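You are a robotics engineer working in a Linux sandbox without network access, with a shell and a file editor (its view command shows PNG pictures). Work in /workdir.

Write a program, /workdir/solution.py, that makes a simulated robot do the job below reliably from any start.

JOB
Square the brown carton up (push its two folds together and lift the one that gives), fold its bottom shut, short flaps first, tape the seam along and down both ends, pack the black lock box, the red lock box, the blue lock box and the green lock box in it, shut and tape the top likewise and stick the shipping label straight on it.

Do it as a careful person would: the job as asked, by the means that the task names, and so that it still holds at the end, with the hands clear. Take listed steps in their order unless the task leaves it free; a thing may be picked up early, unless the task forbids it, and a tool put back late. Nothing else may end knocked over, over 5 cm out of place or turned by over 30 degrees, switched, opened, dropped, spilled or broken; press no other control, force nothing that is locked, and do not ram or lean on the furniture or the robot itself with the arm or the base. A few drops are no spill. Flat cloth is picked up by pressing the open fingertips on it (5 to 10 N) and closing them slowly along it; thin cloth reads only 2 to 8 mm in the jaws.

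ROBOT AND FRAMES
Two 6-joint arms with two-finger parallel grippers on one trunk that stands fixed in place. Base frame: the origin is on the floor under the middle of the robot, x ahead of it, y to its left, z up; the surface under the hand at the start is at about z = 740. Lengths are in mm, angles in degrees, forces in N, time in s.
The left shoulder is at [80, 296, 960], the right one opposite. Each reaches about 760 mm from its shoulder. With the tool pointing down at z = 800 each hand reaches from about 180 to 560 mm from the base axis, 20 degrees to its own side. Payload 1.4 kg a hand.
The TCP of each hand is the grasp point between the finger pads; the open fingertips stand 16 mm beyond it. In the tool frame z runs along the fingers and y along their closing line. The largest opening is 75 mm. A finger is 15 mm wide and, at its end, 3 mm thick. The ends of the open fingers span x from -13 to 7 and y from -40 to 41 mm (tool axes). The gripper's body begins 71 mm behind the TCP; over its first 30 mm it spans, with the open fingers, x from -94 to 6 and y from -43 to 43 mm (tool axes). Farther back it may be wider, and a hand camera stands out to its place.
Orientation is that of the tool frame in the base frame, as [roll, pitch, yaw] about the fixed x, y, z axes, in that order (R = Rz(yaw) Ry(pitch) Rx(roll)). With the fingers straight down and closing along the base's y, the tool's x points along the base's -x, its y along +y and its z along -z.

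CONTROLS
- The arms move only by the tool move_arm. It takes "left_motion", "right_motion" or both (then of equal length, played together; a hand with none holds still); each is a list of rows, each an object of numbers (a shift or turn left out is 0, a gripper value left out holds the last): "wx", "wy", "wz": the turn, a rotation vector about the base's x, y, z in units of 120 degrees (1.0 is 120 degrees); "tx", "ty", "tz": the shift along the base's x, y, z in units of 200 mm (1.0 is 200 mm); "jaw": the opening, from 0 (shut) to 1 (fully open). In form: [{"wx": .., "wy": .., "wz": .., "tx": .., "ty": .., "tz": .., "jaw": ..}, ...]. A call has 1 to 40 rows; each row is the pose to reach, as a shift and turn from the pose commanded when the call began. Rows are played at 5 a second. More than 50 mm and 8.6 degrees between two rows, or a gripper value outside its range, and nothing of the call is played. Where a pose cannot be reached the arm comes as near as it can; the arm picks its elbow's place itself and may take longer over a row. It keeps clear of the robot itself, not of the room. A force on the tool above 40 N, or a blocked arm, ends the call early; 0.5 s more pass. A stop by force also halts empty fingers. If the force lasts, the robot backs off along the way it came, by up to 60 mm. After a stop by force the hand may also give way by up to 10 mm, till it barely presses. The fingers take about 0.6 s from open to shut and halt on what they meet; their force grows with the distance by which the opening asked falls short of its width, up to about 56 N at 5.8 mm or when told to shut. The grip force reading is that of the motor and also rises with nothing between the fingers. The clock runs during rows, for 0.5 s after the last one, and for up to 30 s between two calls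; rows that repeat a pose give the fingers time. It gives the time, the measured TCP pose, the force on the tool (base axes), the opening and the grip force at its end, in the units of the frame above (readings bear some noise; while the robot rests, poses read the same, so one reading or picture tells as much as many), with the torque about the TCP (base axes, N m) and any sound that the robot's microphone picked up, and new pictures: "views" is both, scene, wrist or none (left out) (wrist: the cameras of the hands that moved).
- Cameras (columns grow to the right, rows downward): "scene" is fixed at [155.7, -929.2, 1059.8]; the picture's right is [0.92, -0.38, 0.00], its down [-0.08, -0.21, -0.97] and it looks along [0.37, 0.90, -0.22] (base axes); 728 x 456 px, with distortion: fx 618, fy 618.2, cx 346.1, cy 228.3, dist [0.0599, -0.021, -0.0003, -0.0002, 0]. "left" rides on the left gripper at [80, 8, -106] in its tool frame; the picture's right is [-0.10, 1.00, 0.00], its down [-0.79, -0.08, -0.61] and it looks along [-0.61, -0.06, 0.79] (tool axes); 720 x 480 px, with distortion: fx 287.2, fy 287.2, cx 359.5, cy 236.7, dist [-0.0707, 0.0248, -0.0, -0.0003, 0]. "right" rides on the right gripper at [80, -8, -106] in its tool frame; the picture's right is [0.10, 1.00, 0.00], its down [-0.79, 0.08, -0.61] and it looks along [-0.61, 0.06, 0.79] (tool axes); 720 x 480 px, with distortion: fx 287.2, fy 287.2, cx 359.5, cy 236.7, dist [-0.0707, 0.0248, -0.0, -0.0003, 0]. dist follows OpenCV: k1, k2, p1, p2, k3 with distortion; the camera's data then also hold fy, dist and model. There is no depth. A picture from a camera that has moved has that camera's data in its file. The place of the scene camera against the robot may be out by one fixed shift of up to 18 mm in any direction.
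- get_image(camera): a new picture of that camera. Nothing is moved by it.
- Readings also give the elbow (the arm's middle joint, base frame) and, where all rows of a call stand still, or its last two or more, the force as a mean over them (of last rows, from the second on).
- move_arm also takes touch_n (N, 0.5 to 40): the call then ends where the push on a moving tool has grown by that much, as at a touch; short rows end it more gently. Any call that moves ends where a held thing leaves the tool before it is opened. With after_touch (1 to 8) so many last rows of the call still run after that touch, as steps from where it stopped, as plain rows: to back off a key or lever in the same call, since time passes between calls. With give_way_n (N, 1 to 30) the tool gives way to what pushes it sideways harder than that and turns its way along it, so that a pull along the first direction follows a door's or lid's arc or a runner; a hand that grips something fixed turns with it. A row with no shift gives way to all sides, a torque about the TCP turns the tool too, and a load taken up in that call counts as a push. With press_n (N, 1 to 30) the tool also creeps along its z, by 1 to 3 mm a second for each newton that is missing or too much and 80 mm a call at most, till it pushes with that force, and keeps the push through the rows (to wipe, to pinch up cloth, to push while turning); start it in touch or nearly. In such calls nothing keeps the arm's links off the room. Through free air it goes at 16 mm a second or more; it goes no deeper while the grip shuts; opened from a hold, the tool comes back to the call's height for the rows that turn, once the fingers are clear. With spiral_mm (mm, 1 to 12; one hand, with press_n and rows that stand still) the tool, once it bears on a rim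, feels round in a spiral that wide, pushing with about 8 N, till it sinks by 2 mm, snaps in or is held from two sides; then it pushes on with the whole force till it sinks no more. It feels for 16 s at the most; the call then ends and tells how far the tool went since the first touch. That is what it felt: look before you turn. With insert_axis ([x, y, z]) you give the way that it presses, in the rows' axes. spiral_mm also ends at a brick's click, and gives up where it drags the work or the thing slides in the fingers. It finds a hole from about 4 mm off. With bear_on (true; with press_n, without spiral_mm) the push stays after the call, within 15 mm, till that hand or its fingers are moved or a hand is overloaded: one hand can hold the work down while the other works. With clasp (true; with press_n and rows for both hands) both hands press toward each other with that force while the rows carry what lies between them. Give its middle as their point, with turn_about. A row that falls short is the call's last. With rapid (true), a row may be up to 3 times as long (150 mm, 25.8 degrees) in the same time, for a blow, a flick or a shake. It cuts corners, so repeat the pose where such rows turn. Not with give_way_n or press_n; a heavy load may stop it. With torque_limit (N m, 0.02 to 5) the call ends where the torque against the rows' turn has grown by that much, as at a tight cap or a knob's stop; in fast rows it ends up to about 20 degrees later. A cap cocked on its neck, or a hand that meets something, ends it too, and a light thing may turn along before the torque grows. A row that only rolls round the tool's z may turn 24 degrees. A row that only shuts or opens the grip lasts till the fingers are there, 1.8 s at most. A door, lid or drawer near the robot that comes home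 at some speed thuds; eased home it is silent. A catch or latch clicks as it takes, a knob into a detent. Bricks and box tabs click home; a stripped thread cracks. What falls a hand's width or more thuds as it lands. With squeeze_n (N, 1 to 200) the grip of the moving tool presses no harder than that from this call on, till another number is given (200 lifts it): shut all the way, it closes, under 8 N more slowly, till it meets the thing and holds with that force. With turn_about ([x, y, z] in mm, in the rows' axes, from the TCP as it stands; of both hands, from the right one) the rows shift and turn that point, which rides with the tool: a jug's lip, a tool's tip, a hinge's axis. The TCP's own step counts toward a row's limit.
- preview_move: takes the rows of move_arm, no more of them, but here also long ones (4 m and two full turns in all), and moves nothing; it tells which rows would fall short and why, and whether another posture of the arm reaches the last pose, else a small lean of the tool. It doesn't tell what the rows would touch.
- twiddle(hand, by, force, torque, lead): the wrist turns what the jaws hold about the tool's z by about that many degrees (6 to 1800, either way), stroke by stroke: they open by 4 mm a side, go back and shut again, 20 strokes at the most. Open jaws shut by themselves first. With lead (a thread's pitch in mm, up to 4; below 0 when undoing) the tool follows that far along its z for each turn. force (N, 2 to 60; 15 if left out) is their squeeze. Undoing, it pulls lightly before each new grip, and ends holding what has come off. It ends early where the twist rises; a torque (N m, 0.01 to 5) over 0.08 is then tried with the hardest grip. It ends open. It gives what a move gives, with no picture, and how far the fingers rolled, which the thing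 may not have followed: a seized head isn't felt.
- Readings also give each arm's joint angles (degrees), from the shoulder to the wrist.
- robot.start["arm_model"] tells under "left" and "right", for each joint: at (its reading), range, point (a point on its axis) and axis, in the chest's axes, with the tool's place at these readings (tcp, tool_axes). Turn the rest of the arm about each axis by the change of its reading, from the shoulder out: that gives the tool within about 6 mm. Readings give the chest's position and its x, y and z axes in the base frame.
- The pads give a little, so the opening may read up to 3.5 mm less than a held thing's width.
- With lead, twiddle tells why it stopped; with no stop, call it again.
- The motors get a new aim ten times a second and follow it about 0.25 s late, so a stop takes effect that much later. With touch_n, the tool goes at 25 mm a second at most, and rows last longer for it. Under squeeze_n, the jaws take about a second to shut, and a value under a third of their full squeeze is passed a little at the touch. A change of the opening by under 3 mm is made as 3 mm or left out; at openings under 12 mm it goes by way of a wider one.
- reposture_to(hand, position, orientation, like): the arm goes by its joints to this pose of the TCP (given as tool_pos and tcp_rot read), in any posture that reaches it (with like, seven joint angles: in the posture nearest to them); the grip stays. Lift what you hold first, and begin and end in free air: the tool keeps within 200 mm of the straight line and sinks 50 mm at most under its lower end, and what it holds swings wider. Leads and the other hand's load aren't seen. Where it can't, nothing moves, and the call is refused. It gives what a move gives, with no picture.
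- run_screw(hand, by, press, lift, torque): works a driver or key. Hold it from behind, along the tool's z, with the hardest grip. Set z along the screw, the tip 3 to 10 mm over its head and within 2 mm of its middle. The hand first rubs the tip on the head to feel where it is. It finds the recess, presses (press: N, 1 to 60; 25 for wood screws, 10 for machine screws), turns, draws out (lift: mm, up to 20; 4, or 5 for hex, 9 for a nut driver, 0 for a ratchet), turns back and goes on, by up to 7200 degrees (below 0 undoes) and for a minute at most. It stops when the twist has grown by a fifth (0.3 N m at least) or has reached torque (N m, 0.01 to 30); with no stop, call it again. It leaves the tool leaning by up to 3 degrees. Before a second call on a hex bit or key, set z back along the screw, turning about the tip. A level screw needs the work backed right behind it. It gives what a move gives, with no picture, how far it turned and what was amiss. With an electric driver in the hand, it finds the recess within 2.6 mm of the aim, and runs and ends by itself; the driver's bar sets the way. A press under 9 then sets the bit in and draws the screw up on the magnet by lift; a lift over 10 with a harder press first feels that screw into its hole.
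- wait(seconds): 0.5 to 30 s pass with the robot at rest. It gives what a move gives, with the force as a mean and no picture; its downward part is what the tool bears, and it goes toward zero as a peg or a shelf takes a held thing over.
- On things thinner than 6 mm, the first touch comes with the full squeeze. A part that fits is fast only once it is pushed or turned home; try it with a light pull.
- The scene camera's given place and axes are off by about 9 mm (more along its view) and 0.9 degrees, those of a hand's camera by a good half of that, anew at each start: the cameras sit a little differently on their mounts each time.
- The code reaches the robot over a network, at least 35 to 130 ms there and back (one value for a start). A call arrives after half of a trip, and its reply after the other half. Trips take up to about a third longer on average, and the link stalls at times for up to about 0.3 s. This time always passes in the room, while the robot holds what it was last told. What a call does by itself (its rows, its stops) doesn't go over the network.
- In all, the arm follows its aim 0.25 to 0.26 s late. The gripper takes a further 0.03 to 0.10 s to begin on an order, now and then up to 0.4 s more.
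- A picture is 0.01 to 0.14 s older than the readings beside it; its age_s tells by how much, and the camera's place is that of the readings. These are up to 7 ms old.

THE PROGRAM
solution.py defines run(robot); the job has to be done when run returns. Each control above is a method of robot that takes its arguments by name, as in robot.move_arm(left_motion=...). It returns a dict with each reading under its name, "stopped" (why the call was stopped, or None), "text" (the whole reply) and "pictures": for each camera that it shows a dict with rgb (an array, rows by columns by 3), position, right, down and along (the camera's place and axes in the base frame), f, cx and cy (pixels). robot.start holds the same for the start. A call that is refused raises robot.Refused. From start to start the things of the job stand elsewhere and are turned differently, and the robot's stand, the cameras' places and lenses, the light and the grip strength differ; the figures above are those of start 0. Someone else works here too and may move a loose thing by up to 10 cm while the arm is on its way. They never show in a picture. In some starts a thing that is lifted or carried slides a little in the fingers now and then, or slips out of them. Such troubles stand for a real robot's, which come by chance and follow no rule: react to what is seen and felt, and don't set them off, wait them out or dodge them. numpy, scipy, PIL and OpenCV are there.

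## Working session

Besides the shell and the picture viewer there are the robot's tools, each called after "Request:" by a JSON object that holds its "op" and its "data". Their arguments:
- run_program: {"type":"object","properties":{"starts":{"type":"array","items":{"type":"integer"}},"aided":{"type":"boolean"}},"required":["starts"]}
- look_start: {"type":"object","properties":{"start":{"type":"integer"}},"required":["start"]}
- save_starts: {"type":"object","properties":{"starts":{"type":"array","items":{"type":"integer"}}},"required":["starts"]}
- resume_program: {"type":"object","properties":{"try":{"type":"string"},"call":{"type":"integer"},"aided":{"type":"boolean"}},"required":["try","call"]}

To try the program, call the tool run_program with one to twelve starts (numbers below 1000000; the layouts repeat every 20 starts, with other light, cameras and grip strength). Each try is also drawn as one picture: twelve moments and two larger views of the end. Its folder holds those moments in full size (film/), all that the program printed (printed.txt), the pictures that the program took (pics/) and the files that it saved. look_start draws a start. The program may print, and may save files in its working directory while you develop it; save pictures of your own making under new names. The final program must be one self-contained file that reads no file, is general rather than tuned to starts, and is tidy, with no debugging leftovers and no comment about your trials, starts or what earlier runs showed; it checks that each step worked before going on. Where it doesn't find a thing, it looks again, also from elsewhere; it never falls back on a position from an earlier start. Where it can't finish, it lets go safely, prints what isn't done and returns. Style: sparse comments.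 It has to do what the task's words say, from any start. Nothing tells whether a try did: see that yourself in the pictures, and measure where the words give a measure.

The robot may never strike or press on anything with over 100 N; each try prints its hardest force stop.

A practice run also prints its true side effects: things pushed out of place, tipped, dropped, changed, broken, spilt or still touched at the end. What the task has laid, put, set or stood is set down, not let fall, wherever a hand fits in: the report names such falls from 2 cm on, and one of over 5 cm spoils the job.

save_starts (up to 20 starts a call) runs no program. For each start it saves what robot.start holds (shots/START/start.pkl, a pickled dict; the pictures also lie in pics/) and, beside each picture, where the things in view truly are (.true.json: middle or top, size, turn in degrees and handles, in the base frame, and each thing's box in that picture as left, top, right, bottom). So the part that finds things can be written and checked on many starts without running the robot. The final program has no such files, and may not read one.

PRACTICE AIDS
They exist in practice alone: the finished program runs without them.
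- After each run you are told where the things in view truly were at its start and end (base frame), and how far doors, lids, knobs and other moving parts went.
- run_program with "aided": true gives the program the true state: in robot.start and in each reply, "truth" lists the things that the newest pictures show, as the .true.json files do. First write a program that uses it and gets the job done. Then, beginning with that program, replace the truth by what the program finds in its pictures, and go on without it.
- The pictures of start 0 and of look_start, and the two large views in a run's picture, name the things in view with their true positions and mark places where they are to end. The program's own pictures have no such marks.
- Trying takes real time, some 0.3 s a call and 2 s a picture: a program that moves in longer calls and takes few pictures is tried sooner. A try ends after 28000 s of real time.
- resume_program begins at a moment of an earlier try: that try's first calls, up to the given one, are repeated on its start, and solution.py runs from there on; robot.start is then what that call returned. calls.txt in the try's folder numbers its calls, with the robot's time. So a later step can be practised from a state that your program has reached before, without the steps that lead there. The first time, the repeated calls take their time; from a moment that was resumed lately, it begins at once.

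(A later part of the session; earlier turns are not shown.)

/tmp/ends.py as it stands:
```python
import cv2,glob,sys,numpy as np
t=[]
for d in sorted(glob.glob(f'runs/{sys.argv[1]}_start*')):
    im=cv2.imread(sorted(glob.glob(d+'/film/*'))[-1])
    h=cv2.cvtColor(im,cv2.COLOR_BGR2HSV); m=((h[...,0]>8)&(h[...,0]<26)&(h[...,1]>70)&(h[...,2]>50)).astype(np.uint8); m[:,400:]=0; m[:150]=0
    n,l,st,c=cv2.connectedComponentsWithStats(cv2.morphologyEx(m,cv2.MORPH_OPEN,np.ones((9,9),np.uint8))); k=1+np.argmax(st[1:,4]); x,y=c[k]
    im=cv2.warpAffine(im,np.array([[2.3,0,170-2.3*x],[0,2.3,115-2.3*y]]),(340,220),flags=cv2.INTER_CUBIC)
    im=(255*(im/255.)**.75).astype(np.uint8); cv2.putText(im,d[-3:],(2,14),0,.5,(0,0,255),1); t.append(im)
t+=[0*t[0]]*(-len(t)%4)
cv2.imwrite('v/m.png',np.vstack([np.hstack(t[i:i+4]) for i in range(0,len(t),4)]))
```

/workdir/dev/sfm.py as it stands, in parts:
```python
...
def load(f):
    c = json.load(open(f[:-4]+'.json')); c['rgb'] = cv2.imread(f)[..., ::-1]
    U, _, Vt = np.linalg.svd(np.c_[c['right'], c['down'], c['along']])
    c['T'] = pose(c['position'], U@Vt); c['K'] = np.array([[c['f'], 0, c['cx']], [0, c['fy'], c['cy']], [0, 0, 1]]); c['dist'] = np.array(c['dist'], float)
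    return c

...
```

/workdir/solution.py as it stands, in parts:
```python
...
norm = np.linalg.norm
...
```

View /workdir/v/m.png

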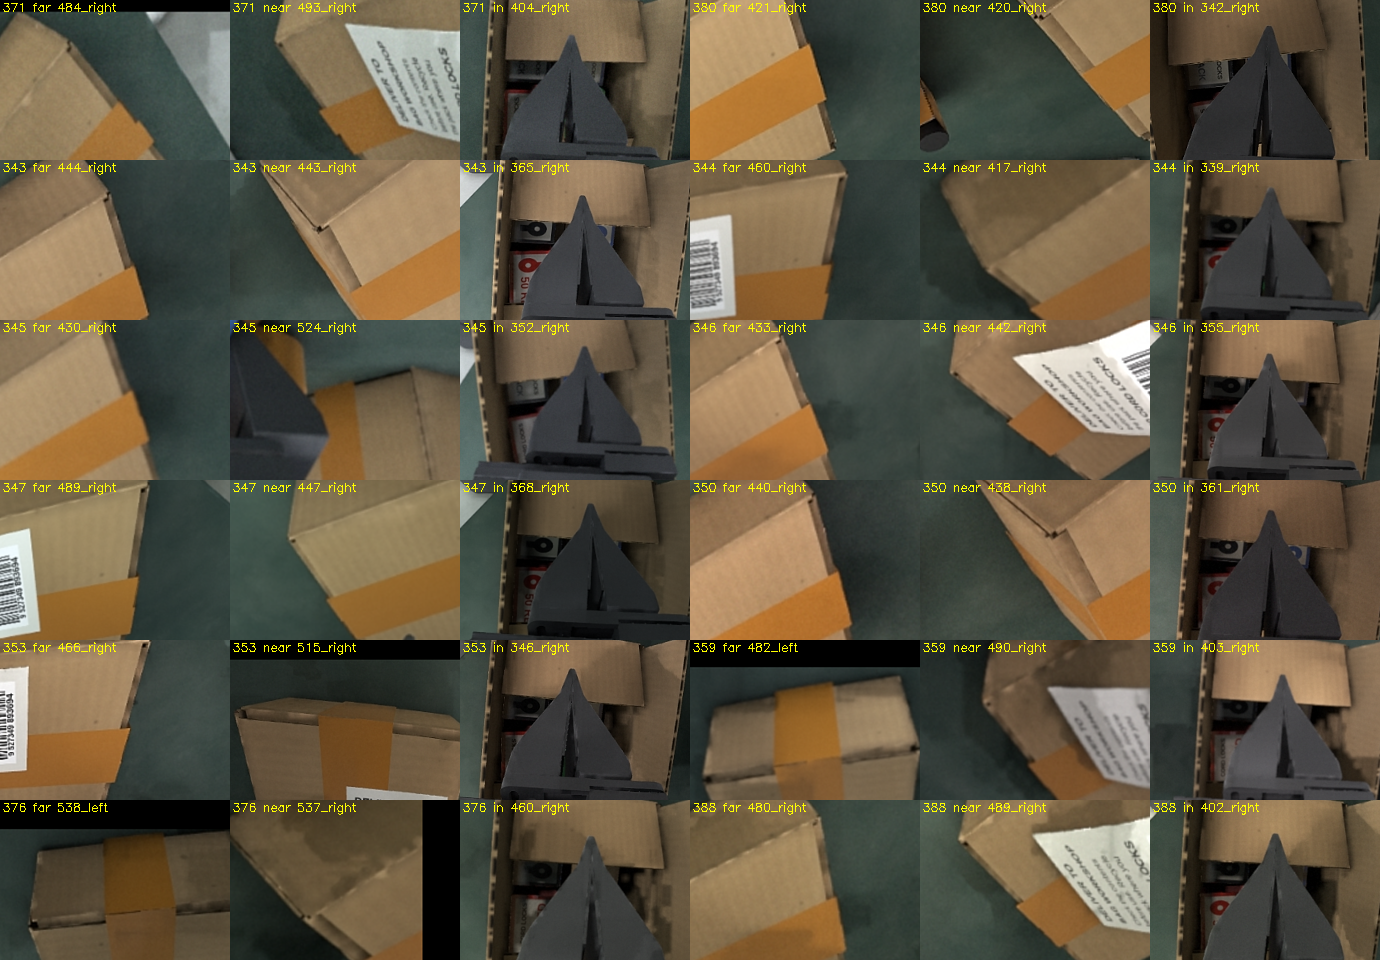

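```bash
cd /workdir; python3 /tmp/ends.py 114; cp v/m.png v/m114a.png; cat > /tmp/in3.py <<'E'
import glob, json, cv2, numpy as np
num=lambda f:int(f.split('/')[-1].split('_')[0]); tiles=[]
for s,x,y,n in ((371,406.5,-122.5,404),(380,411,-145,342),(343,431,-142,365),(344,403,-142,339),(345,424,-149,352),(346,402.5,-140.5,355),(347,435.5,-143.5,368),(350,418.5,-143,361),(353,402,-103,346),(359,401,-178,403),(376,419,-146.5,460),(388,404,-123,402)):
    fs=sorted(glob.glob(f'runs/114_start{s}/pics/*_right.json'),key=num); best=None
    for f in fs:
        c=json.load(open(f)); d=np.array(c['position'])-[x,y,780]
        if num(f)<n-13 and d[2]/np.linalg.norm(d)>.88 and np.linalg.norm(d)<320: best=f
    im=cv2.imread(best[:-4]+'png')[0:320,185:535]; im=(255*(im/255.)**.7).astype(np.uint8); cv2.putText(im,f"{s} {num(best)}",(2,14),0,.5,(0,255,255),1); tiles.append(im)
cv2.imwrite('v/m114b.png',np.vstack([np.hstack(tiles[i:i+4]) for i in (0,4,8)]))
E
python3 /tmp/in3.py; grep -nE "open\(|pickle|truth|# dev|imwrite|/workdir" solution.py; grep -n "print(" solution.py; grep -n "  # " solution.py | cut -c1-200
```

```text
2668:            print('The label is not straight.')
2737:            print(f'Not done: one whole strip of tape over the {("bottom", "top")[end]}')
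2757:                    print(f'Trouble with {name}: {reason}')
2767:                return print('Not done: ' + ', '.join(name for name, step in steps[k:]))
1620:        cost += 2 * np.maximum(448 - C[0, 3] - moves[:, 0], 0) + 30 * (moves[:, :2] == 0).all(1)  # it may not turn with the fingers
1848:        force = 11. if self.taped or self.lying else 3.  # upright walls with no tape fold up under a hard push
```

View /workdir/v/m114a.png

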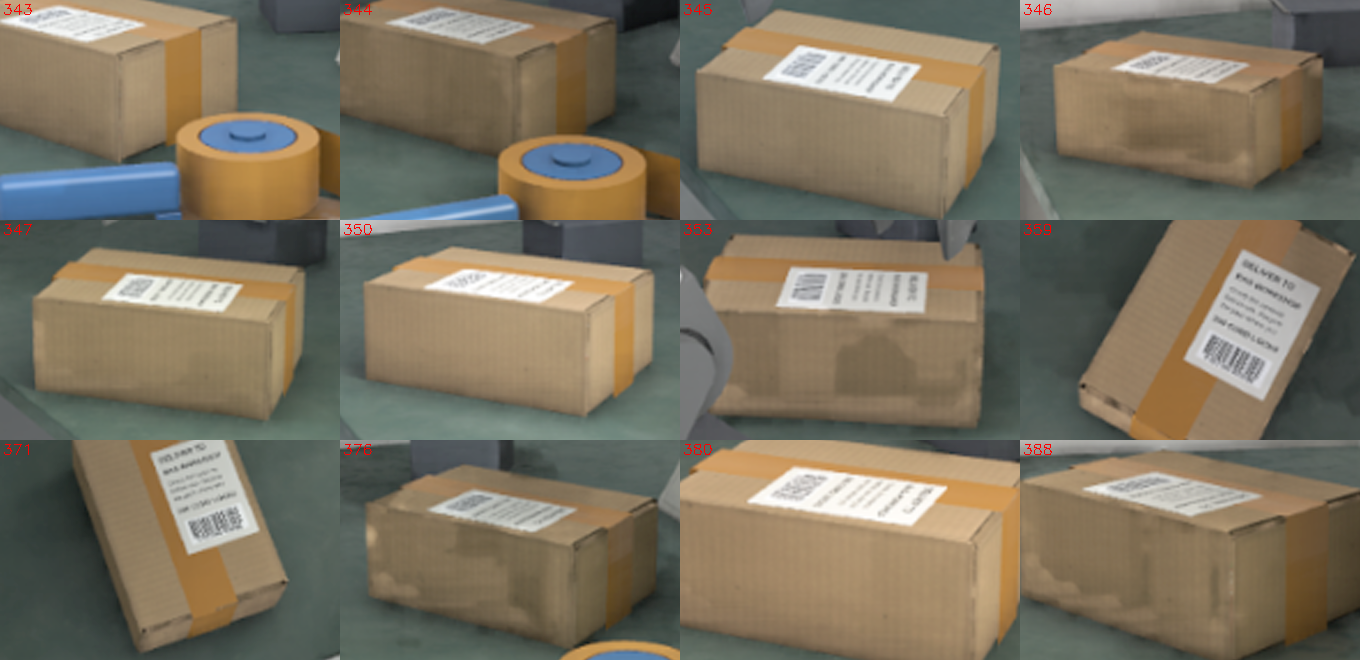

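View /workdir/v/m114b.png

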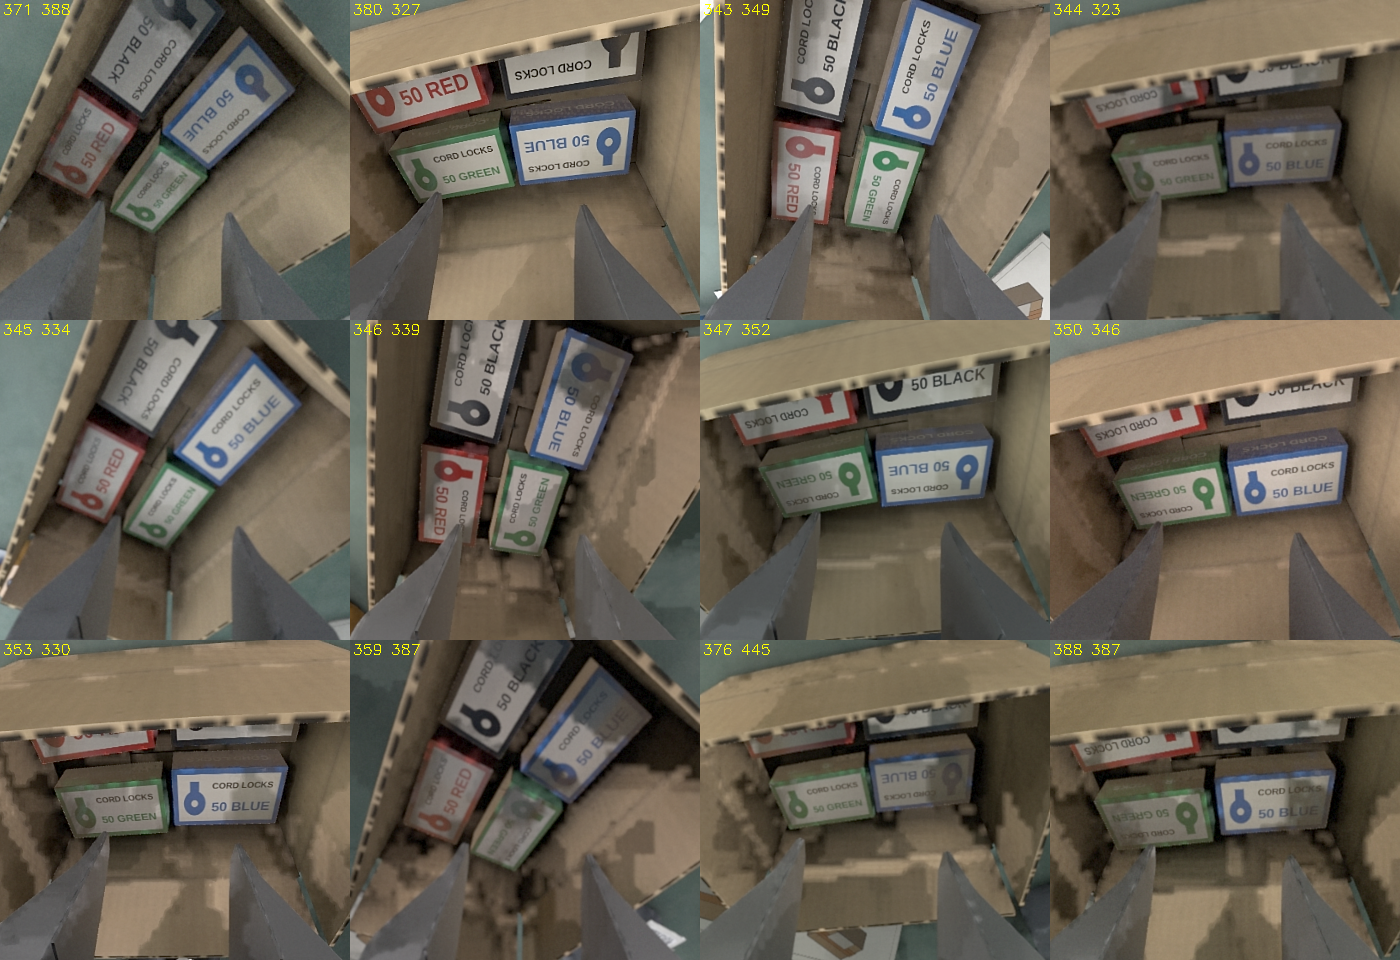

